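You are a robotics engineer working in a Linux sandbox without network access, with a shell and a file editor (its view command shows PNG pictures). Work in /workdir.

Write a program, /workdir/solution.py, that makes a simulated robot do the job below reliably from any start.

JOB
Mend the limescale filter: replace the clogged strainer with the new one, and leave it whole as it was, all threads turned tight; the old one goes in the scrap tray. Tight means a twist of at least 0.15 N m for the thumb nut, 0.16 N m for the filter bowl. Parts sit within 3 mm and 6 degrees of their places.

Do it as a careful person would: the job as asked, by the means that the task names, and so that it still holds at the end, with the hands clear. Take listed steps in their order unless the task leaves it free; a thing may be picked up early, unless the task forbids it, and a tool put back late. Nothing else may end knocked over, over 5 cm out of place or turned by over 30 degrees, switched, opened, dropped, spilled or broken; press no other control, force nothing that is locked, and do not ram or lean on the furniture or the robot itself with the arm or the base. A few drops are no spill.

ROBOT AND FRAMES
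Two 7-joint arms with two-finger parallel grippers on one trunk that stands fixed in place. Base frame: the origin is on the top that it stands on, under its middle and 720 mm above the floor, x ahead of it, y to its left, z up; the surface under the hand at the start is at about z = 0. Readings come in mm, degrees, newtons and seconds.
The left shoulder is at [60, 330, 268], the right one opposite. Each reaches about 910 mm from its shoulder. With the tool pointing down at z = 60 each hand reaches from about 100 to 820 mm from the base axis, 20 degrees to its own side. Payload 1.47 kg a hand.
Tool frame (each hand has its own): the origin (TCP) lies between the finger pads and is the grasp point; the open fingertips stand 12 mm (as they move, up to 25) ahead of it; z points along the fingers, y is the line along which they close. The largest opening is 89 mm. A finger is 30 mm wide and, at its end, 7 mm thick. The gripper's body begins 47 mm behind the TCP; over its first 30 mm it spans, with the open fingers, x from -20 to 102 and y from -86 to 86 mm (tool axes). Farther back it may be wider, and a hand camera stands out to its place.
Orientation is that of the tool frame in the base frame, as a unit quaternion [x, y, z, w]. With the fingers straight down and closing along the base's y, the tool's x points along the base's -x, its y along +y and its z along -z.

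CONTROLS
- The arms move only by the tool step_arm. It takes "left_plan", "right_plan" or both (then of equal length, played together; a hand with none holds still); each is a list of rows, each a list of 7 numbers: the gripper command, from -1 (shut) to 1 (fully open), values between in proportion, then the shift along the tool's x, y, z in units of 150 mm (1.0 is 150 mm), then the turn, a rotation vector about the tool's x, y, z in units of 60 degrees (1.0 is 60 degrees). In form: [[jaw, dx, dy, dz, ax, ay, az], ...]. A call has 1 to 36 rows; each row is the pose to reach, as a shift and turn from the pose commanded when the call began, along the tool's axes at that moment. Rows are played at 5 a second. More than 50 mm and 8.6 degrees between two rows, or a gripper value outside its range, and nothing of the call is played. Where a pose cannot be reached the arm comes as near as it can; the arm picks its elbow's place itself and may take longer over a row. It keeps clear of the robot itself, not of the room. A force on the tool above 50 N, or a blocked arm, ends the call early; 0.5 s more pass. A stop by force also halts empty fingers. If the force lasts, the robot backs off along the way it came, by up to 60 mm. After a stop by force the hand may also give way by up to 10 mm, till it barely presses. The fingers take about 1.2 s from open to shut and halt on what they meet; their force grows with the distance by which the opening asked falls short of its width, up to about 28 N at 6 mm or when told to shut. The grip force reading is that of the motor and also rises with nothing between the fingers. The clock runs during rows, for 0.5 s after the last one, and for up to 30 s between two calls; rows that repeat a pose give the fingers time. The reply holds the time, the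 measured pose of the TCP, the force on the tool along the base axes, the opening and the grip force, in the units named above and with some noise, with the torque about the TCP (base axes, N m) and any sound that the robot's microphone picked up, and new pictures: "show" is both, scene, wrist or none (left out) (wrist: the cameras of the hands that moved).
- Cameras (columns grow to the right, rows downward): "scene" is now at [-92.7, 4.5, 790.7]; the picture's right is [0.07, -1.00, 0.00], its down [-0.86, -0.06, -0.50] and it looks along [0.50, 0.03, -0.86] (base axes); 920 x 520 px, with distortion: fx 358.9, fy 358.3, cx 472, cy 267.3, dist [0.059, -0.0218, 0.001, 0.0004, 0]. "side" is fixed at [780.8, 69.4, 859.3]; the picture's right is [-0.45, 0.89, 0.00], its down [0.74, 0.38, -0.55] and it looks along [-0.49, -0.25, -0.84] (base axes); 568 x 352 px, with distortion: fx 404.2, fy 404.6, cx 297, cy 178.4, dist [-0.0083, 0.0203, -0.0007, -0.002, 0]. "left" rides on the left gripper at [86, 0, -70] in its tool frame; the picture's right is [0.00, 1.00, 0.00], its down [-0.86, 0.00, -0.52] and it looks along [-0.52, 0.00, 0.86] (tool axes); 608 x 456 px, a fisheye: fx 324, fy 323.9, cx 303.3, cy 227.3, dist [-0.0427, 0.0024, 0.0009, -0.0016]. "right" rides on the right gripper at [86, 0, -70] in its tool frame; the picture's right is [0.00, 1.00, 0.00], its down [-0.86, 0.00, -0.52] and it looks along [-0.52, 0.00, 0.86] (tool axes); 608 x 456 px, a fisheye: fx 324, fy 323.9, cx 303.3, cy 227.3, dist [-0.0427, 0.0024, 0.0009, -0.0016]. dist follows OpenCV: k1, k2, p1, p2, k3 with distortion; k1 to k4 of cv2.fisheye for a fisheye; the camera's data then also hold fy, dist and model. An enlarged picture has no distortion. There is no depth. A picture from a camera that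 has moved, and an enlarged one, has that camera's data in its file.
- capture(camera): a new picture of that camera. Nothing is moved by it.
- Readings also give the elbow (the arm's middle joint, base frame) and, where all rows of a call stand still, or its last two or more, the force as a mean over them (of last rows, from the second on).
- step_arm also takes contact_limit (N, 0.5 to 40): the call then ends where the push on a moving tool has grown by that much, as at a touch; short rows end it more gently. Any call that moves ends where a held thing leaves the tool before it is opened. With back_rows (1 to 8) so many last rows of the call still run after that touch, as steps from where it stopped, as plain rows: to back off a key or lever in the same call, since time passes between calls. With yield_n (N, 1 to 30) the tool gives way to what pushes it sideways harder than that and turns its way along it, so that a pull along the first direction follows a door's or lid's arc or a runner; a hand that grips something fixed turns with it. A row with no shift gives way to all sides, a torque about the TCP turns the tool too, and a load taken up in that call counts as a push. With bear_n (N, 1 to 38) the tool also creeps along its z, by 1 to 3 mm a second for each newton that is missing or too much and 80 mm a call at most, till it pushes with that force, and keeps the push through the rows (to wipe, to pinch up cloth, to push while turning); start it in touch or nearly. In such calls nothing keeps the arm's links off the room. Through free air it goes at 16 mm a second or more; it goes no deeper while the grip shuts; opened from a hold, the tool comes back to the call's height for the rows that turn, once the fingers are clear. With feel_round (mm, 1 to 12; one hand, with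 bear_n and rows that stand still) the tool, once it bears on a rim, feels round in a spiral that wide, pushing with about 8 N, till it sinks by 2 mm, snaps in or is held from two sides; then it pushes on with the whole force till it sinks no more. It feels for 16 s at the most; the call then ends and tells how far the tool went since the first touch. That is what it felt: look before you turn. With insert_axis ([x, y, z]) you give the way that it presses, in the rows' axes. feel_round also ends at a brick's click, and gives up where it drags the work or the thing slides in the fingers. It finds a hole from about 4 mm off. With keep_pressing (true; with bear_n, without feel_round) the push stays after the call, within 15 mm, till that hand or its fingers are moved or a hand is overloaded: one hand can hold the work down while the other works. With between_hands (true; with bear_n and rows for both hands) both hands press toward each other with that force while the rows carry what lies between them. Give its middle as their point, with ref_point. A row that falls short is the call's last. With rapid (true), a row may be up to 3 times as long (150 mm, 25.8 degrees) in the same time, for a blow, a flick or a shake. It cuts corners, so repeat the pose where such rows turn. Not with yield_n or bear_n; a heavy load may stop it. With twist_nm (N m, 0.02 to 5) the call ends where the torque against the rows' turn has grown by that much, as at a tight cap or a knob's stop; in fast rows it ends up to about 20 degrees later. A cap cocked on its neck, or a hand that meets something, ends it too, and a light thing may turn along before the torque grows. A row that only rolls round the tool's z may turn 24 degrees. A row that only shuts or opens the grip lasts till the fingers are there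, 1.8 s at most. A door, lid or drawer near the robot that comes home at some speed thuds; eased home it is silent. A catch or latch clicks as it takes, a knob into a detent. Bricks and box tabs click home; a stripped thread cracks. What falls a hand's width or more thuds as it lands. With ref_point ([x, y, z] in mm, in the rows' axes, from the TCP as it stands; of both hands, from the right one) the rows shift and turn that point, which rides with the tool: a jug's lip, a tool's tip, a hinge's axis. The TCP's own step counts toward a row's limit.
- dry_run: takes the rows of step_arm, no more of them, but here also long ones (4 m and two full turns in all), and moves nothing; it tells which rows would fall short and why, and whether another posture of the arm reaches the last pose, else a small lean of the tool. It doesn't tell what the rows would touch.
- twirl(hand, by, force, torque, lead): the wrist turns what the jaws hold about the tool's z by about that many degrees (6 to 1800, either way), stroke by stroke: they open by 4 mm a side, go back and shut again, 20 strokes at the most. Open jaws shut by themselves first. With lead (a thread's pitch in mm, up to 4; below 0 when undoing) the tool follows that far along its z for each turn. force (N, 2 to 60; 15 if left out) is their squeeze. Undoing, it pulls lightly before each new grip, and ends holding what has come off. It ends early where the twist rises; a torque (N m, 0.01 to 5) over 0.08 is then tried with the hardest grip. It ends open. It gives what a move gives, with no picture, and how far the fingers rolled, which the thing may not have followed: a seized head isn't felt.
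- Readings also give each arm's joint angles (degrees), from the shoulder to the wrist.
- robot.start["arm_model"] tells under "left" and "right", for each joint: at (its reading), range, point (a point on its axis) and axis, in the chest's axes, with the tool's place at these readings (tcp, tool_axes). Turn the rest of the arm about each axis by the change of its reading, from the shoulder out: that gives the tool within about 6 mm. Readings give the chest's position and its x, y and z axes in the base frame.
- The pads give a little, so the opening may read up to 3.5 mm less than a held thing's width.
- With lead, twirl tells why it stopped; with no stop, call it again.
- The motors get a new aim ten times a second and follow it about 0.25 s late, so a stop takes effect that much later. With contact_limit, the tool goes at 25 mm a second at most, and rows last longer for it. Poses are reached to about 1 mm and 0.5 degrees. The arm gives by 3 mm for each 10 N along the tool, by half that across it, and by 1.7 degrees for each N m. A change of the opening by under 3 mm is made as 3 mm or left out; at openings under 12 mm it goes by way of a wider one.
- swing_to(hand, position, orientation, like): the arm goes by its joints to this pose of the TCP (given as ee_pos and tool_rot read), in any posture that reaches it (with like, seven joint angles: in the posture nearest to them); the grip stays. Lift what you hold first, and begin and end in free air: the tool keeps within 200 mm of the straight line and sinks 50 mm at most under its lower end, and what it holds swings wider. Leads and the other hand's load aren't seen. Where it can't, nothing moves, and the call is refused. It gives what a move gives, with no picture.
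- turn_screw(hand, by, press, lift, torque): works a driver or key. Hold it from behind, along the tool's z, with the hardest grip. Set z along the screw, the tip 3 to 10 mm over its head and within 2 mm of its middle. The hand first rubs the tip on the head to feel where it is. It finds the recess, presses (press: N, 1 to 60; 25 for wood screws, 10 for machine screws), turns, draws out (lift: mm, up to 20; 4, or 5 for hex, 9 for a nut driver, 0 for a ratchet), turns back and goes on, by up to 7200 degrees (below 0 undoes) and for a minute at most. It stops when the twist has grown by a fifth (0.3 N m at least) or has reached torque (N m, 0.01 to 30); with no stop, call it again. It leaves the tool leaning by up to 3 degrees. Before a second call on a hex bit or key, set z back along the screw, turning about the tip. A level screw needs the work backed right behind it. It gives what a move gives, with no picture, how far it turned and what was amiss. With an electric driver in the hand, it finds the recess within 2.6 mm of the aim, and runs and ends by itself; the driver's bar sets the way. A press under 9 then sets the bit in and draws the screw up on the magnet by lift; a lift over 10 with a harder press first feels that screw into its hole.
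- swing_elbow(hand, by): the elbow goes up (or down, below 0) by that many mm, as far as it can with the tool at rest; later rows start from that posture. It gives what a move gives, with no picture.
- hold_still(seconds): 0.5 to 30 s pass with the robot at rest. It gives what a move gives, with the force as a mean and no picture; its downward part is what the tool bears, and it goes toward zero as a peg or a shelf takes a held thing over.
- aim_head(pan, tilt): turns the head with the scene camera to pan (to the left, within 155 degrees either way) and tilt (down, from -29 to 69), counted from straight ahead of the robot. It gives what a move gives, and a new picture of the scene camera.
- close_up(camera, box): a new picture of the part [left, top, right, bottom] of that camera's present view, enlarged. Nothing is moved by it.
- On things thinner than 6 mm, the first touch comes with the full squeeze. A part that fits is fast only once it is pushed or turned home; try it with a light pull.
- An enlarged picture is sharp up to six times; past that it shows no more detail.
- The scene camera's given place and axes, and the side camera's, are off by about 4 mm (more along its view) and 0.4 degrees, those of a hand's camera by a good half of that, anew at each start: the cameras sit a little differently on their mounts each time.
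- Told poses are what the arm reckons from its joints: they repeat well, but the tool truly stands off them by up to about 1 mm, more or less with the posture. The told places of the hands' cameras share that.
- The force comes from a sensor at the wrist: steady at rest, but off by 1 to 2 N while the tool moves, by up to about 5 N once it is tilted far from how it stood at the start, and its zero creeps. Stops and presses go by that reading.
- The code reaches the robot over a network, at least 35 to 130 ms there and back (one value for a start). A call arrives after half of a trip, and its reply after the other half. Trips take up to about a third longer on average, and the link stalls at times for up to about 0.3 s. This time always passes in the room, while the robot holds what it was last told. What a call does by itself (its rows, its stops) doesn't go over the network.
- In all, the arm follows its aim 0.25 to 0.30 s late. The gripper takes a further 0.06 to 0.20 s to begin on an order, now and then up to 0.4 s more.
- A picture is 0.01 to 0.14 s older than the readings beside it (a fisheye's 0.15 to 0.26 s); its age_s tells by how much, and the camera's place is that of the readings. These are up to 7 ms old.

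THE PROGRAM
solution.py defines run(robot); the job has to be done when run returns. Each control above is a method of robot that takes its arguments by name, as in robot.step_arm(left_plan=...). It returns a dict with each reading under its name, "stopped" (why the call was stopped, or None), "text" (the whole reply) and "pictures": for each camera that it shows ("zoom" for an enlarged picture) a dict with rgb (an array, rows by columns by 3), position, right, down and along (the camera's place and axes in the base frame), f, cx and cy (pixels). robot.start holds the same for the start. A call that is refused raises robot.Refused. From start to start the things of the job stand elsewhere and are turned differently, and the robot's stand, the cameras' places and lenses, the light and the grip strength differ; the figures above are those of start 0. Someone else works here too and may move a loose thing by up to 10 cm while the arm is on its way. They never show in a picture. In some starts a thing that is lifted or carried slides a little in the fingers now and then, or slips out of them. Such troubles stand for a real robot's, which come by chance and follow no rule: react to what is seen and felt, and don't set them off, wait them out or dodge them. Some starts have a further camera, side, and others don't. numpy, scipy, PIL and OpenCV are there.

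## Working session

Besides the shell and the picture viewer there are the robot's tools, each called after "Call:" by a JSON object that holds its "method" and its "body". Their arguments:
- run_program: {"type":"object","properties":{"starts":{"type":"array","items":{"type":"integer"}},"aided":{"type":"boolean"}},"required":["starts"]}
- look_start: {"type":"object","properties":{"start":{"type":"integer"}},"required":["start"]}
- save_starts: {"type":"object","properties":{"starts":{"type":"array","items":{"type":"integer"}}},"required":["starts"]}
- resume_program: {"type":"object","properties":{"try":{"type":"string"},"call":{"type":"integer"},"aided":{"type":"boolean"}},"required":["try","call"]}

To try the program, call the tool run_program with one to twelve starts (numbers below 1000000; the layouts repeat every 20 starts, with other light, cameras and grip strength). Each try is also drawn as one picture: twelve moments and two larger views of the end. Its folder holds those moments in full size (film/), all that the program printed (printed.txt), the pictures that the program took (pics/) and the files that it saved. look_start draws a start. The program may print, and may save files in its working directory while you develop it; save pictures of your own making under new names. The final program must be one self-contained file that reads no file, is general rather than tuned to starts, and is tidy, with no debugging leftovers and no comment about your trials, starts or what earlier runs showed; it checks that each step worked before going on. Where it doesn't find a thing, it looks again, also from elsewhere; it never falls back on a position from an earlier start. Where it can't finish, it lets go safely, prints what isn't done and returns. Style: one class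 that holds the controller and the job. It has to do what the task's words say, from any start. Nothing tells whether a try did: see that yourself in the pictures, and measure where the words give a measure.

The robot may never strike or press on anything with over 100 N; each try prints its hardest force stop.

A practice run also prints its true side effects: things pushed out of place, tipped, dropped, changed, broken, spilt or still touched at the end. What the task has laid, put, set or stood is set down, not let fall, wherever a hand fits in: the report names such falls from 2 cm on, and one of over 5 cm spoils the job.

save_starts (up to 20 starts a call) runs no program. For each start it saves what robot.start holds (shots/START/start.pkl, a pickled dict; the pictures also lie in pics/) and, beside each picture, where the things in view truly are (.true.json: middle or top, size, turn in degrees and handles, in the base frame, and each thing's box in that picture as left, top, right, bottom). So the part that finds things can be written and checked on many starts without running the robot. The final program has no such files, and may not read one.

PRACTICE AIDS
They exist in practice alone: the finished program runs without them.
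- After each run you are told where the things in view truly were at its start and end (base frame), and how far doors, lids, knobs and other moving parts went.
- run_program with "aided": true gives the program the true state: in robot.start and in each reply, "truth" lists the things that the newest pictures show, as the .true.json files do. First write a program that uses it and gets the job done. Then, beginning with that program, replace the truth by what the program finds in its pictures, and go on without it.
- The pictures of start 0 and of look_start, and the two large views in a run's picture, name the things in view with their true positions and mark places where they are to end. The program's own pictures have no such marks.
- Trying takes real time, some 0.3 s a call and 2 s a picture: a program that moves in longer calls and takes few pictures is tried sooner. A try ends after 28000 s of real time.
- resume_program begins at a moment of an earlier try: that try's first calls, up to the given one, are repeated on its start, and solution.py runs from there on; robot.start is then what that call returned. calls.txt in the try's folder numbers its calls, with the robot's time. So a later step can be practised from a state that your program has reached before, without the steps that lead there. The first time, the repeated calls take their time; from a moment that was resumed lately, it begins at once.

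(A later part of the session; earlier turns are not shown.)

```bash
cd /workdir && cat dev/main.py | sed -n 1,480p
```

```text
"""Mend the limescale filter: swap its clogged strainer for the new one and close it up tight.

Lengths are in mm and angles in degrees. A hand pose is [x, y, z, yaw, lean]: yaw is the
direction of the tool's x (the camera's side), lean its tilt about the line the fingers close on.
"""
from types import SimpleNamespace

import cv2
import numpy as np
from scipy.optimize import differential_evolution, least_squares
from scipy.spatial.transform import Rotation

SIDES = {'left': 1, 'right': -1}
FLIP = np.diag([1.0, -1.0, -1.0])
REACH = (235.0, 700.0)      # from the shoulder, with the fingers straight down
ROLL = 150.0                # the wrist's roll, either way from its middle
ROD_TOP = 120.0
LOWEST_ON_ROD = 74.8        # TCP height at which the palm just clears the rod
TRAVEL_Z = 190.0
PARK_Z = 430.0
TUCKED = [125, 33, -170, 113, 0, 100, 0]    # the left arm with its shoulder housing turned away
TRAY_FLOOR = 5.0
CELL = 5.0                  # of the map of the table
MAP_MIDDLE, MAP_HALF = np.array([350.0, 0.0]), 650.0
EDGE_BINS = 12
TRIES = 6

# How a thing looks from afar: rows of (colour class, height, inner radius, outer radius).
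FILTER_LOOK = (('pale', 142, 0, 14), ('edge', 142, 15, 21), ('other', 98, 0, 24),
               ('black', 5, 38, 50), ('wood', 0, 86, 94), ('wood', 0, 94, 102))
HEAD_LOOK = (('warm', 26, 26, 32), ('other', 5, 38, 50), ('wood', 0, 86, 94), ('wood', 0, 94, 102))
SCRAP_LOOK = (('red', 22, 0, 60), ('red', 22, 52, 62), ('wood', 10, 90, 102))
SPARES_LOOK = (('hole', 27, 0, 4), ('white', 27, 9, 19), ('plain', 27, 12, 17),
               ('pale', 14, 30, 55), ('plain', 10, 30, 44), ('wood', 8, 70, 80),
               ('wood', 8, 80, 90))


class FilterMender:
    """The controller of the robot and the job it does. A step that fails raises RuntimeError."""

    def __init__(self, robot):
        self.robot = robot
        self.state = dict(robot.start)
        self.hand = 'right'
        self.aim = self.command = None      # the wanted pose; (position, axes) last commanded
        self.opening = 89.0
        self.lens = None                    # the hand camera in the tool's frame, as told
        self.mount = np.zeros(6)            # its true shift and turn from there
        self.scale = 1.0                    # how much larger than told its lens shows things
        self.axis = self.scrap = self.spares = None
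        self.cells = self.grid(MAP_MIDDLE, MAP_HALF, CELL)
        self.bare = self.grid([250, 0], 200, 10).reshape(-1, 3)
        self.margin = None                  # of each cell from the edge of the open table
        self.tried_spots = []
        self.held = None
        self.bowl = self.part('filter bowl', 'pale', 18.1, 116.3, 26, 12, pitch=2.0, turns=3)
        self.nut = self.part('thumb nut', 'green', 14.55, 12, 108, 10.5, pitch=1.25, turns=6)
        self.softener = self.part('softener cartridge', 'blue', 21.5, 22, 86, 16)
        self.carbon = self.part('carbon cartridge', 'black', 21.5, 22, 64, 16)
        self.spacer = self.part('spacer disc', 'yellow', 22.25, 8, 56, 6.5)
        self.old = self.part('clogged strainer', 'warm', 21.5, 22, 34, 14)
        self.new = self.part('new strainer', 'white', 21.5, 22, 34, 10)
        self.parts = [self.bowl, self.nut, self.softener, self.carbon, self.spacer,
                      self.old, self.new]

    # ------------------------------------------------------------------ shapes

    def part(self, name, colour, radius, height, seat, depth, pitch=0.0, turns=0):
        """Describe a part: seat is the height of its foot in the filter, depth how far the
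        fingertips reach below its top, and place where its foot is (None: in the filter)."""
        look = [(colour, height, 8, radius - 2), ('hole', height, 0, 5),
                ('edge', height, radius - 2, radius + 1), ('lit', height, radius + 8, radius + 14)]
        if height > 100:
            outline = [self.lobes(radius - 1, 0), self.lobes(radius, -1, 108)]
            look = [(colour, height, 0, 16), ('edge', height, 16, 19), ('other', 80, 0, 26),
                    ('other', 8, 0, 28), ('wood', 0, 38, 48)]
        elif pitch:
            outline = [self.lobes(radius - 0.6, 0), self.lobes(radius, -0.6, 108),
                       self.ring(4.7, 0, count=16)]
        else:
            outline = [self.ring(radius - 0.6, 0), self.ring(radius, -0.6, 125, 32),
                       self.ring(6.15, 0, count=20), self.ring(-5.55, -0.6, 120, 12)]
        return SimpleNamespace(
            name=name, colour=colour, radius=radius, height=height, seat=seat, depth=depth,
            pitch=pitch, turns=turns, girth=30.0 if height > 100 else radius,
            outline=np.concatenate(outline), look=look, place=None, offset=None, tilt=0.0)

    @staticmethod
    def ring(radius, z, reach=180, count=48):
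        """Short pieces of a level circle, within reach degrees of the side facing the camera."""
        angle = np.radians((np.arange(count)[:, None] + 0.5) * 2 * reach / count - reach + [-1, 1])
        return np.stack([radius * np.cos(angle), radius * np.sin(angle), z + 0 * angle], -1)

    @staticmethod
    def lobes(radius, z, reach=180):
        """Short pieces of the outline of a ten-lobed grip: each flute's floor and rising side."""
        angle = np.radians(np.arange(-reach, reach, 36)[:, None] + np.linspace(0, 18, 5))
        radius = radius * np.array([0.92, 0.917, 0.92, 0.957, 1])
        line = np.stack([radius * np.cos(angle), radius * np.sin(angle), z + 0 * angle], -1)
        return np.stack([line[:, :-1], line[:, 1:]], 2).reshape(-1, 2, 3)

    @staticmethod
    def flanks(radius, low, high, count=6):
        """Short pieces of the two sides of an upright cylinder."""
        z = np.linspace(low, high, count + 1)
        return np.array([[[0, side * radius, z[i]], [0, side * radius, z[i + 1]]]
                         for i in range(count) for side in (1, -1)])

    @staticmethod
    def grid(middle, half, step):
        ticks = np.arange(-half, half + step / 2, step)
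        x, y = np.meshgrid(middle[0] + ticks, middle[1] + ticks, indexing='ij')
        return np.dstack([x, y, 0 * x])

    @staticmethod
    def apart(a, b):
        """Level distance between points."""
        return np.linalg.norm(np.asarray(a)[..., :2] - np.asarray(b)[..., :2], axis=-1)

    @staticmethod
    def attitude(yaw, lean=0.0):
        return Rotation.from_euler('ZY', [yaw, -lean], degrees=True).as_matrix() @ FLIP

    @staticmethod
    def fingertip(gap):
        """How far the fingertips stand ahead of the TCP: they swing on 55 mm links."""
        return np.sqrt(55 ** 2 - (gap / 2 - 9.035) ** 2) - 30.04

    # ------------------------------------------------------------------ moving

    def call(self, control, **arguments):
        reply = getattr(self.robot, control)(**arguments)
        self.state.update(reply)
        return reply

    def read(self, name):
        return np.array(self.state[f'{self.hand}_{name}'], float)

    def tool_axes(self):
        return Rotation.from_quat(self.read('tool_rot')).as_matrix()

    def shoulder(self, hand):
        point = self.robot.start['arm_model'][hand]['point'][1]
        return self.state['chest position'] + point @ np.array(self.state['chest axes'])

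    def bearing(self, point):
        """The yaw at which the wrist is in the middle of its roll over this point."""
        x, y = np.asarray(point)[:2] - self.shoulder(self.hand)[:2]
        return np.degrees(np.arctan2(y, x))

    def roll(self, pose):
        return pose[3] - self.bearing(pose)

    def idle_hand(self):
        return 'left' if self.hand == 'right' else 'right'

    def measured_pose(self):
        position, axes = self.read('ee_pos'), self.tool_axes()
        wrist = self.bearing(position) + self.read('joint angles')[6] * SIDES[self.hand]
        yaw = np.degrees(np.arctan2(axes[0, 1], -axes[1, 1]))
        lean = np.degrees(np.arctan2(axes[2, 0], -axes[2, 2]))
        return np.array([*position, wrist + (yaw - wrist + 180) % 360 - 180, lean])

    def use(self, hand):
        self.hand = hand
        self.aim = self.measured_pose()
        self.command = (self.read('ee_pos'), self.tool_axes())

    def path(self, goals, step, turn, roll):
        """The poses, a row apart, that lead through the goals (None keeps a value)."""
        path = [self.aim]
        for goal in goals:
            start, end = path[-1], path[-1].copy()
            for index, value in enumerate(goal):
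                end[index] = end[index] if value is None else value
            shift, angle = np.linalg.norm((end - start)[:3]), np.linalg.norm((end - start)[3:])
            only_rolls = shift < 2 and max(abs(start[4]), abs(end[4])) < 0.01
            rows = max(shift / step, angle / (roll if only_rolls else min(roll, turn)), 1)
            path += list(np.linspace(start, end, int(np.ceil(rows)) + 1)[1:])
        return path[1:]

    def plan(self, poses):
        """The poses as rows, counted from the pose that the arm was last told."""
        origin, axes = self.command
        rows, last = [], np.zeros(3)
        for pose in poses:
            turn = Rotation.from_matrix(axes.T @ self.attitude(*pose[3:])).as_rotvec(degrees=True)
            if np.linalg.norm(turn - last) > 180:
                turn -= 360 * turn / np.linalg.norm(turn)
            last = turn
            shift = (pose[:3] - origin) @ axes
            rows.append(np.r_[self.opening / 44.5 - 1, shift / 150, turn / 60].tolist())
        return {f'{self.hand}_plan': rows}

    def reaches(self, *goals):
        reply = self.robot.dry_run(**self.plan(self.path(goals, 100, 40, 40)))
        return 'fall short' not in reply['text']

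    def go(self, *goals, step=40.0, roll=23.5, rest=0, **options):
        """Move through the goals; return why the move stopped, if it did."""
        poses = self.path(goals, step, 8.0, roll)
        poses += poses[-1:] * rest
        for first in range(0, len(poses), 36):
            stopped = self.play(poses[first:first + 36], options)
            if stopped:
                return stopped
        if rest and not options:
            self.trim()
        return None

    def play(self, poses, options):
        """Play the poses in one call, and keep track of what the arm was last told."""
        stopped = self.call('step_arm', **self.plan(poses), **options)['stopped']
        measured, aim = self.measured_pose(), poses[-1].copy()
        if stopped:
            line = np.linspace([self.aim, *poses[:-1]], poses, 100).reshape(-1, 5)
            aim = line[np.linalg.norm(line - measured, axis=1).argmin()]
        if 'bear_n' in options:
            aim[2] = measured[2]
        miss = np.abs(measured - aim).max()
        self.aim, self.command = aim, (aim[:3], self.attitude(*aim[3:]))
        if miss > 4 or 'feel_round' in options:
            self.use(self.hand)
        if self.held and not self.grips(self.held):
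            raise RuntimeError(f'the {self.held.name} slipped out of the fingers')
        if (miss > 12 or stopped) and not options:
            raise RuntimeError(stopped or 'the arm fell short of its pose')
        return stopped

    def trim(self):
        """At rest in free air, let the readings correct the reckoned command by half."""
        origin, axes = self.command
        error = Rotation.from_matrix(axes.T @ self.tool_axes()).as_rotvec()
        self.command = ((origin + self.read('ee_pos')) / 2,
                        axes @ Rotation.from_rotvec(error / 2).as_matrix())

    def to_height(self, z, **options):
        return self.go([None, None, z], **options)

    def set_jaws(self, opening):
        self.opening = opening
        self.go([])

    def grips(self, part):
        return abs(self.read('finger_gap') - (2 * part.radius - 0.8)) < 3

    def safe_height(self):
        """The height at which the hand, and all that hangs from it, clears the work."""
        hanging = self.held.offset[2] + self.held.height if self.held else 0
        return max(TRAVEL_Z, ROD_TOP + 14 + hanging)

    def route(self, pose):
        """Rise to a safe height, cross over, and come down.

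        The wrist does a long roll at the end of the crossing that is farther from the idle arm.
        """
        z = max(self.safe_height(), pose[2])
        up, over = [*self.aim[:2], max(z, self.aim[2]), self.aim[3], 0], [*pose[:2], z, pose[3], 0]
        roll = self.roll(over) - self.roll(up)
        if abs(roll) < 70:
            return [up[:3], [*over[:4], pose[4]], pose]
        idle = self.shoulder(self.idle_hand())
        if self.apart(up, idle) > self.apart(over, idle):
            return [up[:3], up, [*up[:3], up[3] + roll], [*over[:4], pose[4]], pose]
        return [up[:3], [*over[:3], over[3] - roll, 0], over, [*over[:4], pose[4]], pose]

    def travel(self, pose, rest=1):
        self.go(*self.route(pose), rest=rest)

    def roll_limit(self, way):
        """The farthest yaw that the wrist can roll to here: way 1 undoes a thread, -1 tightens."""
        yaws = np.linspace(self.bearing(self.aim) + way * ROLL, self.aim[3], 10)
        return next((yaw for yaw in yaws if self.reaches([None, None, None, yaw])), self.aim[3])

    def park(self, hand, swing, posture=None):
        """Put an empty hand up beside its shoulder, out of the head camera's view."""
        self.use(hand)
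        shoulder, yaw = self.shoulder(hand), swing * SIDES[hand]
        if self.aim[2] < PARK_Z - 20:
            span = min(self.apart(self.aim, shoulder), 540)
            self.go([*(shoulder + self.attitude(self.bearing(self.aim))[:, 0] * span)[:2], PARK_Z])
        position = [*(shoulder + self.attitude(yaw)[:, 0] * 280)[:2].tolist(), PARK_Z]
        try:
            self.call('swing_to', hand=hand, position=position,
                      orientation=Rotation.from_matrix(self.attitude(yaw)).as_quat().tolist(),
                      like=posture or [-swing, -30, 0, 110, 0, 100, 0])
        except self.robot.Refused:
            self.travel([*position, yaw, 0])

    # ------------------------------------------------------------------ pictures

    @staticmethod
    def project(picture, points):
        axes = np.array([picture['right'], picture['down'], picture['along']])
        seen = (np.asarray(points, float) - picture['position']) @ axes.T
        xy = seen[..., :2] / np.maximum(seen[..., 2:], 1.0)
        k = picture.get('dist')
        if k is not None:
            r = np.linalg.norm(xy, axis=-1, keepdims=True) + 1e-9
            if picture.get('model') == 'fisheye':
                xy = xy * np.arctan(r) / r * np.polyval([*k[::-1], 1], np.arctan(r) ** 2)
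            else:
                xy = xy * np.polyval([k[4], k[1], k[0], 1], np.minimum(r * r, 2.5))
        return xy * [picture['f'], picture.get('fy', picture['f'])] + [picture['cx'], picture['cy']]

    def sample(self, picture, image, points):
        """The image's values where the points appear; zero outside of it."""
        column, row = np.moveaxis(np.rint(self.project(picture, points)).astype(int), -1, 0)
        inside = (column >= 0) & (column < image.shape[1]) & (row >= 0) & (row < image.shape[0])
        return image[row * inside, column * inside] * inside

    @staticmethod
    def remount(picture, axes, mount):
        """The picture with its camera shifted and turned on the tool whose axes are given."""
        turn = axes @ Rotation.from_rotvec(mount[3:6], degrees=True).as_matrix() @ axes.T
        moved = {key: turn @ picture[key] for key in ('right', 'down', 'along')}
        return {**picture, **moved, 'position': picture['position'] + axes @ mount[:3]}

    def wide_view(self):
        picture = self.call('capture', camera=self.hand)['pictures'][self.hand]
        axes = self.tool_axes()
        self.lens = {**picture, **{key: picture[key] @ axes for key in ('right', 'down', 'along')},
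                     'position': (picture['position'] - self.read('ee_pos')) @ axes}
        return self.remount(picture, axes, self.mount)

    def close_view(self, point, half):
        """An enlarged picture of what lies within half of the point."""
        axes = self.tool_axes()
        point = (point - self.read('ee_pos')) @ axes
        half = self.lens['f'] * half / np.linalg.norm(point - self.lens['position'])
        size = np.array(self.lens['rgb'].shape[1::-1])
        half = min(half, size.min() / 2)
        middle = np.clip(self.project(self.lens, point), half, size - half)
        box = np.r_[middle - half, middle + half].astype(int).tolist()
        picture = self.call('close_up', camera=self.hand, box=box)['pictures']['zoom']
        return self.remount(picture, axes, self.mount)

    def colours(self, picture):
        """Masks of the colour classes, judged against the table's wood in the same picture."""
        if 'colours' in picture:
            return picture['colours']
        logs = np.log(cv2.GaussianBlur(picture['rgb'].astype(np.float32), (0, 0), 0.8) + 8)
        red, light, blue = np.moveaxis(logs, -1, 0)
        hue = np.degrees(np.arctan2(light - blue, red - light))
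        chroma = np.hypot(light - blue, red - light)
        table = np.array([self.sample(picture, image, self.bare) for image in (hue, chroma, light)])
        table = table[:, (np.abs(table[0] - 60) < 30) & (table[1] > 0.25) & (table[2] > 4)]
        wood = np.median(table, axis=1) if table.size else (60, 0.55, 5)
        off, rich, bright = hue - wood[0], chroma / wood[1], light - wood[2]
        woody = ((np.abs(off + 2) < 14) & (bright > -1.5) & (rich < 1.7)
                 & (rich > 0.74 - np.clip(bright, 0, 0.16)))
        steps = cv2.morphologyEx(logs, cv2.MORPH_GRADIENT, np.ones((3, 3))).max(-1)
        pits = cv2.morphologyEx(light, cv2.MORPH_BLACKHAT, np.ones((31, 31)))
        black = (bright < -0.35) & ~woody & (rich < 0.9)
        picture['colours'] = dict(
            wood=woody, other=~woody, black=black, lit=~black,
            edge=steps > 0.1, plain=steps < 0.2, hole=pits > 0.35,
            red=(np.abs(hue) < 25) & (chroma > 0.45),
            yellow=(off > 9) & (off < 50) & (rich > 1.05),
            green=(np.abs(hue - 145) < 45) & (chroma > 0.12),
            blue=(hue < -90) & (chroma > 0.2),
            warm=(np.abs(off - 5) < 30) & (rich > 0.5),
            pale=(rich < 0.62) & (bright > -0.5),
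            white=(rich < 0.55) & (bright > -0.6))
        return picture['colours']

    def locate(self, picture, look, middle, half, step=2.0):
        """The places within half of the middle that best match a look, as (score, place)."""
        grid = self.grid(middle, half, step) + [0, 0, middle[2]]
        score = self.apart(grid, self.state['chest position']) > 110
        for colour, z, inner, outer in look:
            view = self.sample(picture, self.colours(picture)[colour], grid + [0, 0, z])
            radius = self.apart(self.grid([0, 0], step * np.ceil(outer / step), step), [0, 0])
            kernel = ((radius >= inner) & (radius <= outer)).astype(np.float32)
            share = cv2.filter2D(view.astype(np.float32), -1, kernel / kernel.sum())
            score = score * share
        found = []
        for _ in range(3):
            best = np.unravel_index(score.argmax(), score.shape)
            found.append((score[best], grid[best]))
            score = score * (self.apart(grid, grid[best]) > 30)
        return found

    @staticmethod
    def edge_gaps(picture):
        """For each direction, every pixel's distance from the nearest edge running that way."""
        if 'gaps' not in picture:
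            smooth = cv2.GaussianBlur(picture['rgb'].astype(np.float32) * 8, (0, 0), 1.3)
            dx, dy = cv2.Sobel(smooth, -1, 1, 0), cv2.Sobel(smooth, -1, 0, 1)
            strongest = np.hypot(dx, dy).argmax(2)[..., None]
            dx, dy = (np.take_along_axis(d, strongest, 2)[..., 0] for d in (dx, dy))
            grain = float(np.median(np.hypot(dx, dy)))
            edges = cv2.Canny(dx.astype(np.int16), dy.astype(np.int16), 1.8 * grain, 3.5 * grain,
                              L2gradient=True) > 0
            normal = np.arctan2(dy, dx)
            picture['gaps'] = np.array([cv2.distanceTransform(
                (~edges | (np.abs(np.cos(normal - way)) > 0.33)).astype(np.uint8), cv2.DIST_L2, 5)
                for way in np.arange(EDGE_BINS) * np.pi / EDGE_BINS])
        return picture['gaps']

    def fit(self, picture, outline, origin, shift, tilt=(0, 0), spin=0, size=0, frame=None):
        """Lay an outline on the picture's edges, searching the given spans round the origin.

        Spans are along and about the frame's axes (x to the camera and z up, if none is given).
        The result's match is the share of the outline that lies on an edge.
        """
        origin = np.asarray(origin, float)
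        sight = picture['position'] - origin
        if frame is None:
            frame = Rotation.from_euler('z', np.arctan2(sight[1], sight[0])).as_matrix()
        gaps = self.edge_gaps(picture)

        def misses(trials):
            turns = frame @ Rotation.from_euler('XYZ', trials[:, 3:6], degrees=True).as_matrix()
            turns = turns * (self.scale + trials[:, 6, None, None])
            points = outline.reshape(-1, 3) @ turns.transpose(0, 2, 1)
            pixels = self.project(picture, points + (origin + trials[:, :3] @ frame.T)[:, None])
            column, row = np.rint((pixels[:, ::2] + pixels[:, 1::2]) / 2).astype(int).T
            across, down = (pixels[:, 1::2] - pixels[:, ::2]).T
            way = np.rint(np.arctan2(down, across) * EDGE_BINS / np.pi).astype(int) % EDGE_BINS
            inside = (column >= 0) & (column < gaps.shape[2]) & (row >= 0) & (row < gaps.shape[1])
            gap = np.where(inside, gaps[way, row * inside, column * inside], 99)
            return np.minimum(gap, 99) * np.linalg.norm(sight) / picture['f']

        def cost(trials):
            square = misses(trials.T * spans) ** 2
            return -(1 / (1 + square / 0.06) + 1 / (1 + square / 1.5)).mean(0)

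        spans = np.array([*shift, *tilt, spin, size], float)
        best = spans * differential_evolution(
            cost, [(-1, 1)] * 7, init=np.random.default_rng(0).uniform(-1, 1, (150, 7)),
            maxiter=70, tol=2e-3, recombination=0.9, vectorized=True, updating='deferred',
            polish=False, seed=0).x
        return SimpleNamespace(point=origin + frame @ best[:3], tilt=best[3:5],
                               size=self.scale + best[6], match=(misses(best[None]) < 0.35).mean())

    def fit_part(self, picture, part, top, shift, **spans):
        """Find the part's top face near the given point; None if it isn't there."""
        found = self.fit(picture, part.outline, top, shift, spin=20 * bool(part.pitch), **spans)
        return found if found.match > 0.45 else None

    def has_colour(self, picture, part, top):
        """Whether the top face, or the wall below it where that glares, has the part's colour."""
        face = top + self.ring(part.radius * 0.7, 0)[:, 0]
        wall = top + self.ring(part.radius, -5)[:, 0]
        wall = wall[self.apart(wall, picture['position']) < self.apart(top, picture['position'])]
        mask = self.colours(picture)[part.colour]
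        return any(self.sample(picture, mask, points).sum() > 0.3 * len(points)
                   for points in (face, wall))

    # ------------------------------------------------------------------ the table

    def survey(self):
        """Find the filter and both trays, map the open table and choose the arm to work with."""
        looks = dict(axis=FILTER_LOOK, scrap=SCRAP_LOOK, spares=SPARES_LOOK)
        wood = np.zeros(self.cells.shape[:2], bool)
        for swing, pan in ((45, 0), (85, 25), (70, -25)):
            for hand in SIDES:
                self.park(hand, swing)
            pictures = [self.call('aim_head', pan=pan, tilt=62)['pictures']['scene']]
            wood |= self.sample(pictures[0], self.colours(pictures[0])['wood'], self.cells)
            if pan and 'side' in self.robot.start['pictures']:
                pictures.append(self.call('capture', camera='side')['pictures']['side'])
            for name, look in list(looks.items()):
                score, place = max((self.locate(picture, look, [*MAP_MIDDLE, 0], 480, 3.0)[0]
                                    for picture in pictures), key=lambda found: found[0])
                if score > 0.3:
                    setattr(self, name, place)
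                    del looks[name]
            if not looks:
                self.map_table(wood, pictures[0]['position'])
                self.choose_arm()
                self.new.place = self.spares + [0, 0, TRAY_FLOOR]
                return
        raise RuntimeError('the filter and both trays are not all in sight')

    def choose_arm(self):
        """Work with the arm that keeps farther from the ends of its reach; tuck the other away."""
        spans = {hand: self.apart([self.axis, self.scrap, self.spares], self.shoulder(hand))
                 for hand in SIDES}
```

```bash
cd /workdir && cat dev/main.py | sed -n 480,960p
```

```text
                 for hand in SIDES}
        strain = {hand: max(np.maximum(REACH[0] - span, span - REACH[1]) + [60, 0, 0])
                  for hand, span in spans.items()}
        hand = min(strain, key=strain.get)
        if hand == 'right' and min(spans['left']) < 280:
            self.park('left', 45, TUCKED)
        self.use(hand)

    def map_table(self, wood, eye):
        """Measure each cell's distance from the edge of the open table, negative beyond it."""
        self.bare = self.cells[wood & (self.apart(self.cells, self.axis) < 400)]
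        behind = self.axis + (self.axis - eye) * 150 / (eye[2] - 150)
        for middle, radius in ((self.axis, 90), (self.scrap, 98), (self.spares, 88),
                               ((self.axis + behind) / 2, 48), (behind, 36)):
            wood = wood | (self.apart(self.cells, middle) < radius)
        table = cv2.morphologyEx(wood.astype(np.uint8), cv2.MORPH_CLOSE, np.ones((3, 3)))
        table = cv2.morphologyEx(table, cv2.MORPH_OPEN,
                                 cv2.getStructuringElement(cv2.MORPH_ELLIPSE, (23, 23)))
        self.margin = CELL * (cv2.distanceTransform(table, cv2.DIST_L2, 5)
                              - cv2.distanceTransform(1 - table, cv2.DIST_L2, 5))

    def loose_parts(self, but):
        return [part for part in self.parts if part.place is not None and part is not but]

    def free_spot(self, part):
        """The nearest place to the filter with room for the part and for the hand round it."""
        tall = part is self.bowl
        span = self.apart(self.cells, self.shoulder(self.hand))
        keep_off = [(self.axis, 175 if tall else 130), (self.state['chest position'], 190),
                    (self.scrap, 160 if tall else 120), (self.spares, 160 if tall else 115)]
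        keep_off += [(self.shoulder(self.idle_hand()), 270)]
        keep_off += [(spot, 60) for spot in self.tried_spots]
        keep_off += [(other.place, 150 if tall or other is self.bowl else 80)
                     for other in self.loose_parts(part)]
        room = np.min([self.apart(self.cells, point) - distance for point, distance in keep_off]
                      + [self.margin - 80, span - REACH[0] - 30, REACH[1] - 30 - span], axis=0)
        merit = 20 * np.minimum(room, 0) - self.apart(self.cells, self.axis)
        self.tried_spots.append(self.cells[np.unravel_index(merit.argmax(), merit.shape)])
        return self.tried_spots[-1].copy()

    def clearance(self, pose, part):
        """The least room between the hand, open round the part, and the things about it."""
        jaw = part.radius + 7
        boxes = (((-15, 15), (jaw, jaw + 8), (22, 22)), ((-15, 15), (jaw, jaw + 22), (-10, -10)),
                 ((-15, 15), (jaw, 86), (-40, -40)), ((-20, 20), (0, 86), (-47, -77)),
                 ((20, 102), (0, 45), (-47, -77)), ((-50, 115), (0, 50), (-90, -200)))
        hull = np.concatenate([np.stack(np.meshgrid(*(np.linspace(*span, 4) for span in box)), -1)
                               .reshape(-1, 3) for box in boxes])
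        hull = pose[:3] + np.r_[hull, hull * [1, -1, 1]] @ self.attitude(*pose[3:]).T
        things = [(other.place, other.girth, other.height) for other in self.loose_parts(part)]
        if self.apart(pose, self.axis) > 30:
            things += [(self.axis, 70, 26), (self.axis, 24, ROD_TOP)]
        things += [(tray, 70, height) for tray, height in ((self.scrap, 26), (self.spares, 16))
                   if self.apart(pose, tray) > 60]
        things += [(self.state['chest position'], 40, 200), (self.shoulder(self.hand), 70, 300),
                   (self.shoulder(self.idle_hand()), 100, 600)]
        room = [np.maximum(self.apart(hull, middle) - radius, hull[:, 2] - height)
                for middle, radius, height in things]
        cell = np.rint((hull[:, :2] - self.cells[0, 0, :2]) / CELL).astype(int)
        margin = self.margin[tuple(np.clip(cell, 0, len(self.margin) - 1).T)]
        return np.min([*room, margin + hull[:, 2] / 2.2])

    def pose_at(self, point, offset, part, leans=(0,)):
        """The best hand pose in reach that brings a point of the tool's frame to this point."""
        options = []
        for lean in leans:
            for roll in np.arange(-135, 136, 15):
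                yaw = self.bearing(point) + roll
                axes = self.attitude(yaw, lean)
                pose = np.array([*(point - axes @ offset), yaw, lean])
                span = self.apart(pose[:3] - 200 * axes[:, 2], self.shoulder(self.hand))
                change = abs(roll - self.roll(self.aim))
                cost = (20 * max(REACH[0] - span, span - REACH[1], 0) + 4 * abs(lean)
                        - 10 * min(self.clearance(pose, part), 20)
                        + 30 * (change > 10) + 0.15 * change + 0.05 * abs(roll))
                options.append((cost, pose))
        for _, pose in sorted(options, key=lambda option: option[0])[:30]:
            if self.reaches(*self.route(pose)):
                return pose
        raise RuntimeError(f'the place for the {part.name} is out of reach')

    # ------------------------------------------------------------------ finding things

    def stand_over(self, place, z=TRAVEL_Z):
        self.travel(self.pose_at(np.array([*place[:2], z]), np.zeros(3), self.new), rest=2)

    def outlooks(self, place):
        """Wide pictures of the surroundings of a place: first from here, then from elsewhere."""
        yield self.wide_view()
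        shoulder = self.shoulder(self.hand)
        for side, roll in ((0, -70), (0, 110), (130, 20), (-130, 20), (260, -110), (-260, 70)):
            spot = place + self.attitude(self.bearing(place))[:, 1] * side - shoulder
            span = np.linalg.norm(spot[:2])
            spot = shoulder + spot * np.clip(span, REACH[0] + 60, REACH[1] - 80) / span
            self.travel([*spot[:2], 340 if side else 270, self.bearing(spot) + roll, 0], rest=2)
            yield self.wide_view()

    def relocate(self, look, place, name):
        """Find the filter or a tray anew, round the place where it last was."""
        for picture in self.outlooks(place):
            score, found = self.locate(picture, look, place, 200)[0]
            if score > 0.12:
                return found
        raise RuntimeError(f'the {name} is not in sight')

    def calibrate(self):
        """Find the filter's axis and how the hand camera truly sits, from views of the knob."""
        top = self.bowl.seat + self.bowl.height
        self.mount, self.scale = np.zeros(6), 1.0
        self.stand_over(self.axis, 230)
        self.axis = self.relocate(FILTER_LOOK, self.axis, 'filter')
        self.stand_over(self.axis, 230)
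        yaws = np.linspace(self.roll_limit(-1), self.roll_limit(1), 11)[[1, 5, 9, 9, 5, 1]]
        views = []
        for z, yaw in zip([230] * 3 + [165] * 3, yaws):
            if z < 200 and not views:
                break
            self.go([None, None, z, yaw], step=20, rest=3)
            picture = self.close_view(self.axis + [0, 0, top], 38)
            knob = self.fit_part(picture, self.bowl, self.axis + [0, 0, top], (14, 14, 0), size=0.1)
            if knob:
                views.append((picture, self.tool_axes(), knob))
        if len(views) < 5:
            raise RuntimeError('the knob of the filter bowl is not in sight')

        def errors(guess):
            misses = [(self.project(self.remount(picture, axes, guess), [*guess[6:], top])
                       - self.project(picture, knob.point))
                      * np.linalg.norm(knob.point - picture['position']) / picture['f'] / 0.15
                      for picture, axes, knob in views]
            return np.concatenate([*misses, guess[:3] / 3, guess[3:6] / 0.25])

        result = least_squares(errors, [*self.mount, *self.axis[:2]], loss='soft_l1', f_scale=2)
        if np.abs(result.fun).max() > 6:
            raise RuntimeError('the views of the knob disagree')
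        self.mount, self.axis = result.x[:6], np.append(result.x[6:], 0)
        self.scale = np.mean([knob.size * (1 - self.mount[2] / (picture['position'][2] - top))
                              for picture, _, knob in views])

    def sight_axis(self):
        """Measure the filter's axis from above it, following the filter if it has been moved."""
        outline = np.concatenate([
            self.ring(32.7, 24.8, 130, 30), self.ring(31.5, 26, 130, 30),
            self.ring(25.5, 26, 70, 14), self.ring(24.9, 34, 100, 20),
            self.flanks(5, 88, 107), self.flanks(4, 110, 118, 4),
            self.ring(4, ROD_TOP - 1, 100, 10), self.ring(3, ROD_TOP, count=20)])
        for _ in range(3):
            picture = self.close_view(self.axis + [0, 0, 78], 58)
            head = self.fit(picture, outline, self.axis, (12, 12, 0))
            if head.match > 0.35:
                self.axis = head.point
                return picture
            self.axis = self.relocate(HEAD_LOOK, self.axis, 'filter head')
            self.stand_over(self.axis, self.safe_height())
        raise RuntimeError('the filter head is not in sight')

    def find_in_filter(self, part):
        """Look into the filter; the middle of the part's top if it is there, else None."""
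        home = part.seat + part.height
        self.stand_over(self.axis)
        if part is self.bowl:
            picture = self.close_view(self.axis + [0, 0, home], 38)
        else:
            picture = self.sight_axis()
        for rise in (0, 6) if part.pitch else (0, 12, (ROD_TOP - part.seat) / 2):
            found = self.fit_part(picture, part, self.axis + [0, 0, home + rise],
                                  (2, 1.5, rise + 4), tilt=(min(rise, 10),) * 2)
            if found:
                return np.array([*self.axis[:2], found.point[2]])
        return None

    def find_on_table(self, part):
        """Find a loose part, wherever it has got to, and come to rest just above it."""
        top = self.hover(part)
        if top is not None:
            return top
        last = part.place * [1, 1, 0]
        for picture in self.outlooks(last):
            for score, place in self.locate(picture, part.look, last, 320):
                if score < 0.03 or self.apart(place, self.axis) < 30:
                    continue
                top = place + [0, 0, part.height + 2]
                close = self.close_view(top, 50)
                found = self.fit_part(close, part, top, (20, 20, 3))
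                if found and self.has_colour(close, part, found.point):
                    part.place = found.point - [0, 0, part.height]
                    top = self.hover(part)
                    if top is not None:
                        return top
                    break
        raise RuntimeError(f'the {part.name} is not in sight')

    def hover(self, part):
        """Go above the place of a loose part; the middle of its top if it is there, else None."""
        top = part.place + [0, 0, part.height]
        self.opening = 2 * part.radius + 14
        self.travel(self.grasp_pose(part, top) + [0, 0, 50, 0, 0], rest=2)
        found = self.fit_part(self.close_view(top, 42), part, top, (14, 14, 7))
        if not found:
            return None
        part.place = found.point - [0, 0, part.height]
        return found.point

    def sight_held(self):
        """Measure how the held part sits in the fingers."""
        part, origin, axes = self.held, self.read('ee_pos'), self.tool_axes()
        top = origin + axes @ part.offset
        frame = axes @ FLIP @ Rotation.from_euler('y', part.tilt, degrees=True).as_matrix()
        picture = self.close_view(top, 36)
        fits = [self.fit_part(picture, part, top, (span, 1.5, span), tilt=(0, 2.5 * span),
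                              frame=frame) for span in (2, 10)]
        if not any(fits):
            raise RuntimeError(f'the {part.name} is not seen in the fingers')
        found = max(filter(None, fits), key=lambda fit: fit.match)
        part.offset = (found.point - origin) @ axes * [1, 0, 1]
        part.tilt += found.tilt[1]

    # ------------------------------------------------------------------ handling parts

    def grasp_pose(self, part, top):
        """The hand pose for gripping the part whose top is there; leaning only if it has to."""
        pads = np.array([0, 0, self.fingertip(2 * part.radius)])
        leans = (0,) if part.place is None else (0, 12, -12, 24, -24)
        pose = self.pose_at(top - [0, 0, part.depth], pads, part, leans)
        lowest = top[2] - part.height + 1.5 + 15 * abs(np.sin(np.radians(pose[4])))
        pose[2] += max(0, lowest - (top[2] - part.depth))
        if part.place is None:
            pose[2] = max(pose[2], LOWEST_ON_ROD)
        return pose

    def grasp(self, part, top, pose):
        """Lower the open fingers round the part and shut them."""
        self.opening = 2 * part.radius + 14
        above = pose + [0, 0, part.depth + 8, 0, 0]
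        if np.abs(pose - self.aim)[3:].max() > 20:
            self.travel(above + [0, 0, 20, 0, 0], rest=0)
        self.go([*above[:2], None, *above[3:]], above, step=15)
        if self.go(pose, step=5, contact_limit=5):
            if self.aim[2] > pose[2] + 3:
                raise RuntimeError(f'the fingers met something beside the {part.name}')
            self.to_height(self.aim[2] + 1.2)
        self.shut_on(part)
        part.offset = (top - self.aim[:3]) @ self.attitude(*self.aim[3:])
        part.tilt = self.aim[4]

    def shut_on(self, part):
        self.set_jaws(0)
        if not self.grips(part):
            raise RuntimeError(f'the fingers missed the {part.name}')
        self.held = part

    def release(self):
        part, self.held = self.held, None
        self.set_jaws(2 * part.radius + 12)
        self.trim()

    def regrip(self, part, way):
        """Take a new hold of a threaded part, with the wrist rolled back for turning that way."""
        self.release()
        top = self.aim[2] - part.offset[2]
        part.offset = np.array([0, 0, self.fingertip(2 * part.radius) - part.depth])
        self.go([*self.axis[:2], top + part.offset[2], None, 0],
                [None, None, None, self.roll_limit(-way)])
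        self.shut_on(part)

    def screw(self, part, by, **options):
        """Roll the wrist (counter-clockwise from above undoes), following the thread."""
        return self.go([None, None, self.aim[2] + part.pitch * by / 360, self.aim[3] + by],
                       **options)

    def comes_off(self):
        """Pull lightly on the held part."""
        z = self.aim[2]
        if not self.to_height(z + 4, step=1.5, contact_limit=4):
            return True
        self.aim[2] = z
        return False

    def unscrew(self, part):
        for _ in range(2 * part.turns + 4):
            self.screw(part, self.roll_limit(1) - self.aim[3], twist_nm=1.0)
            if self.comes_off():
                return
            self.regrip(part, 1)
        raise RuntimeError(f'the {part.name} does not come off its thread')

    def take(self, part):
        """Get the part into the hand, out of the filter or from where it lies, and lift it."""
        top = self.find_in_filter(part) if part.place is None else None
        if top is None:
            if part.place is None:
                part.place = self.axis.copy()
            top = self.find_on_table(part)
        pose = self.grasp_pose(part, top)
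        threaded = part.pitch and part.place is None
        if threaded:
            pose[3] = self.roll_limit(-1)
        self.grasp(part, top, pose)
        if threaded:
            self.unscrew(part)
        foot = ROD_TOP + 10 if part.place is None else part.place[2] + 30
        if self.to_height(foot + part.height + part.offset[2], step=5, rest=1, contact_limit=8):
            raise RuntimeError(f'the {part.name} is caught on something')
        self.sight_held()

    def set_down(self, place):
        """Stand the held part on the place, lowering it until it touches."""
        part = self.held
        for _ in range(3):
            pose = self.pose_at(place + [0, 0, part.height], part.offset, part, (part.tilt,))
            if np.abs(pose - self.aim)[[0, 1, 3, 4]].max() < 5:
                break
            self.travel(pose + [0, 0, 35, 0, 0])
            self.sight_held()
        self.go(pose + [0, 0, 8, 0, 0], step=10)
        if not self.to_height(pose[2] - 8, step=2, contact_limit=3):
            raise RuntimeError(f'nothing bears the {part.name} here')
        if self.aim[2] > pose[2] + 6:
            raise RuntimeError(f'something lies under the {part.name}')
        part.place = place
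        self.release()
        self.to_height(self.aim[2] + 30, step=15)

    def check_hold(self, most_tilt):
        """A part must sit straight in the fingers, and a threaded one in their middle."""
        self.sight_held()
        part = self.held
        if abs(part.tilt) > most_tilt or part.pitch and abs(part.offset[0]) > 2.5:
            raise RuntimeError(f'the {part.name} sits askew in the fingers')

    def lower_onto_filter(self, foot):
        """Thread the held part over the rod and lower it until its foot is at this height."""
        part = self.held
        self.stand_over(self.axis, self.safe_height())
        self.sight_axis()
        self.check_hold(2.0)
        tcp = self.axis + [0, 0, part.height] - self.attitude(self.aim[3]) @ part.offset
        self.go(tcp[:2], [None, None, tcp[2] + ROD_TOP + 8], step=15, rest=2)
        end = max(tcp[2] + foot - 3, LOWEST_ON_ROD)
        for _ in range(3):
            self.to_height(end, step=5, contact_limit=4)
            if self.aim[2] < max(tcp[2] + foot, end) + 1.5:
                part.place = None
                return
            self.go([], rest=2, bear_n=8, feel_round=4)
        raise RuntimeError(f'the {part.name} does not go down over the rod')

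    def tighten(self, part):
        """Screw the part, which rests on its thread, down until it is tight.

        Where it resists before it has made its turns, it has to do so in several grips running.
        """
        self.check_hold(3.5)
        to_go, firm = 360.0 * part.turns, 0
        for _ in range(2 * part.turns + 4):
            start = self.aim[3]
            by = self.roll_limit(-1) - start
            if to_go > 360 * part.turns - 200:
                stopped = self.screw(part, by, roll=16, bear_n=4, twist_nm=0.3)
            else:
                stopped = self.screw(part, by, roll=23.5 if to_go + by > 100 else 7, twist_nm=0.2)
            to_go -= start - self.aim[3]
            firm = firm + 1 if stopped and self.is_tight() else 0
            if firm > (0 if to_go < 30 else 2):
                return
            self.regrip(part, -1)
        raise RuntimeError(f'the {part.name} does not get tight')

    def is_tight(self):
        """Turn on in small steps until the twist is well over the one asked for."""
        twists = []
        for _ in range(6):
            self.go([None, None, None, self.aim[3] - 3])
            twists.append(self.read('moment')[2])
            if sum(twist > 0.24 for twist in twists) > 1 or twists[-1] > 0.34:
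                return True
        return sorted(twists)[-2] > 0.19

    def recover(self):
        """After a setback: note where a lost part went, free the hand and draw it back."""
        part = self.held
        on_axis = self.apart(self.aim, self.axis) < 15
        if part and self.grips(part):
            foot = self.aim[2] - part.offset[2] - part.height
            if not (on_axis and foot < ROD_TOP) or self.comes_off():
                self.to_height(max(self.aim[2], self.aim[2] - foot + ROD_TOP + 8), step=12)
                self.set_down(self.free_spot(part))
                return
        if part:
            part.place = None if on_axis else self.aim[:3] * [1, 1, 0]
            self.release()
        elif self.opening == 0:
            self.set_jaws(min(self.read('finger_gap') + 14, 89))
        self.to_height(max(self.aim[2], TRAVEL_Z), step=20)

    # ------------------------------------------------------------------ the job

    def lay_aside(self, part):
        self.take(part)
        self.set_down(self.free_spot(part))

    def discard(self, part):
        self.take(part)
        self.stand_over(self.scrap)
        self.scrap = self.relocate(SCRAP_LOOK, self.scrap, 'scrap tray')
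        self.set_down(self.scrap + [0, 0, TRAY_FLOOR])

    def is_seated(self, part):
        top = self.find_in_filter(part)
        return top is not None and abs(top[2] - part.seat - part.height) < 2.5

    def refit(self, part):
        if part.place is None and not part.pitch and self.is_seated(part):
            return
        self.take(part)
        self.lower_onto_filter(part.seat + part.pitch * part.turns)
        if part.pitch:
            self.tighten(part)
        self.release()
        self.to_height(TRAVEL_Z, step=25)
        if not self.is_seated(part):
            raise RuntimeError(f'the {part.name} is not in its seat')

    def attempt(self, step, *arguments):
        for remaining in reversed(range(TRIES)):
            try:
                if remaining < TRIES - 1:
                    self.recover()
                return step(*arguments)
            except (RuntimeError, self.robot.Refused) as trouble:
                if not remaining:
                    raise
                print(f'Trying again: {trouble}')

    def mend(self):
        above = [self.bowl, self.nut, self.softener, self.carbon, self.spacer]
        steps = [(f'take off the {part.name}', self.lay_aside, part) for part in above]
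        steps += [('put the clogged strainer in the scrap tray', self.discard, self.old)]
        steps += [(f'fit the {part.name}', self.refit, part) for part in [self.new, *above[::-1]]]
        try:
            self.survey()
            self.attempt(self.calibrate)
            while steps:
                self.attempt(*steps[0][1:])
                del steps[0]
            print('The filter is mended.')
        except (RuntimeError, self.robot.Refused) as trouble:
            print(f'Stopped: {trouble}. Not done: {"; ".join(step[0] for step in steps)}.')
        self.withdraw()

    def withdraw(self):
        try:
            if self.held or self.opening == 0:
                self.recover()
            self.to_height(max(self.aim[2], 300))
        except (RuntimeError, self.robot.Refused) as trouble:
            print(f'The hand could not be drawn clear: {trouble}')


def run(robot):
    FilterMender(robot).mend()
```

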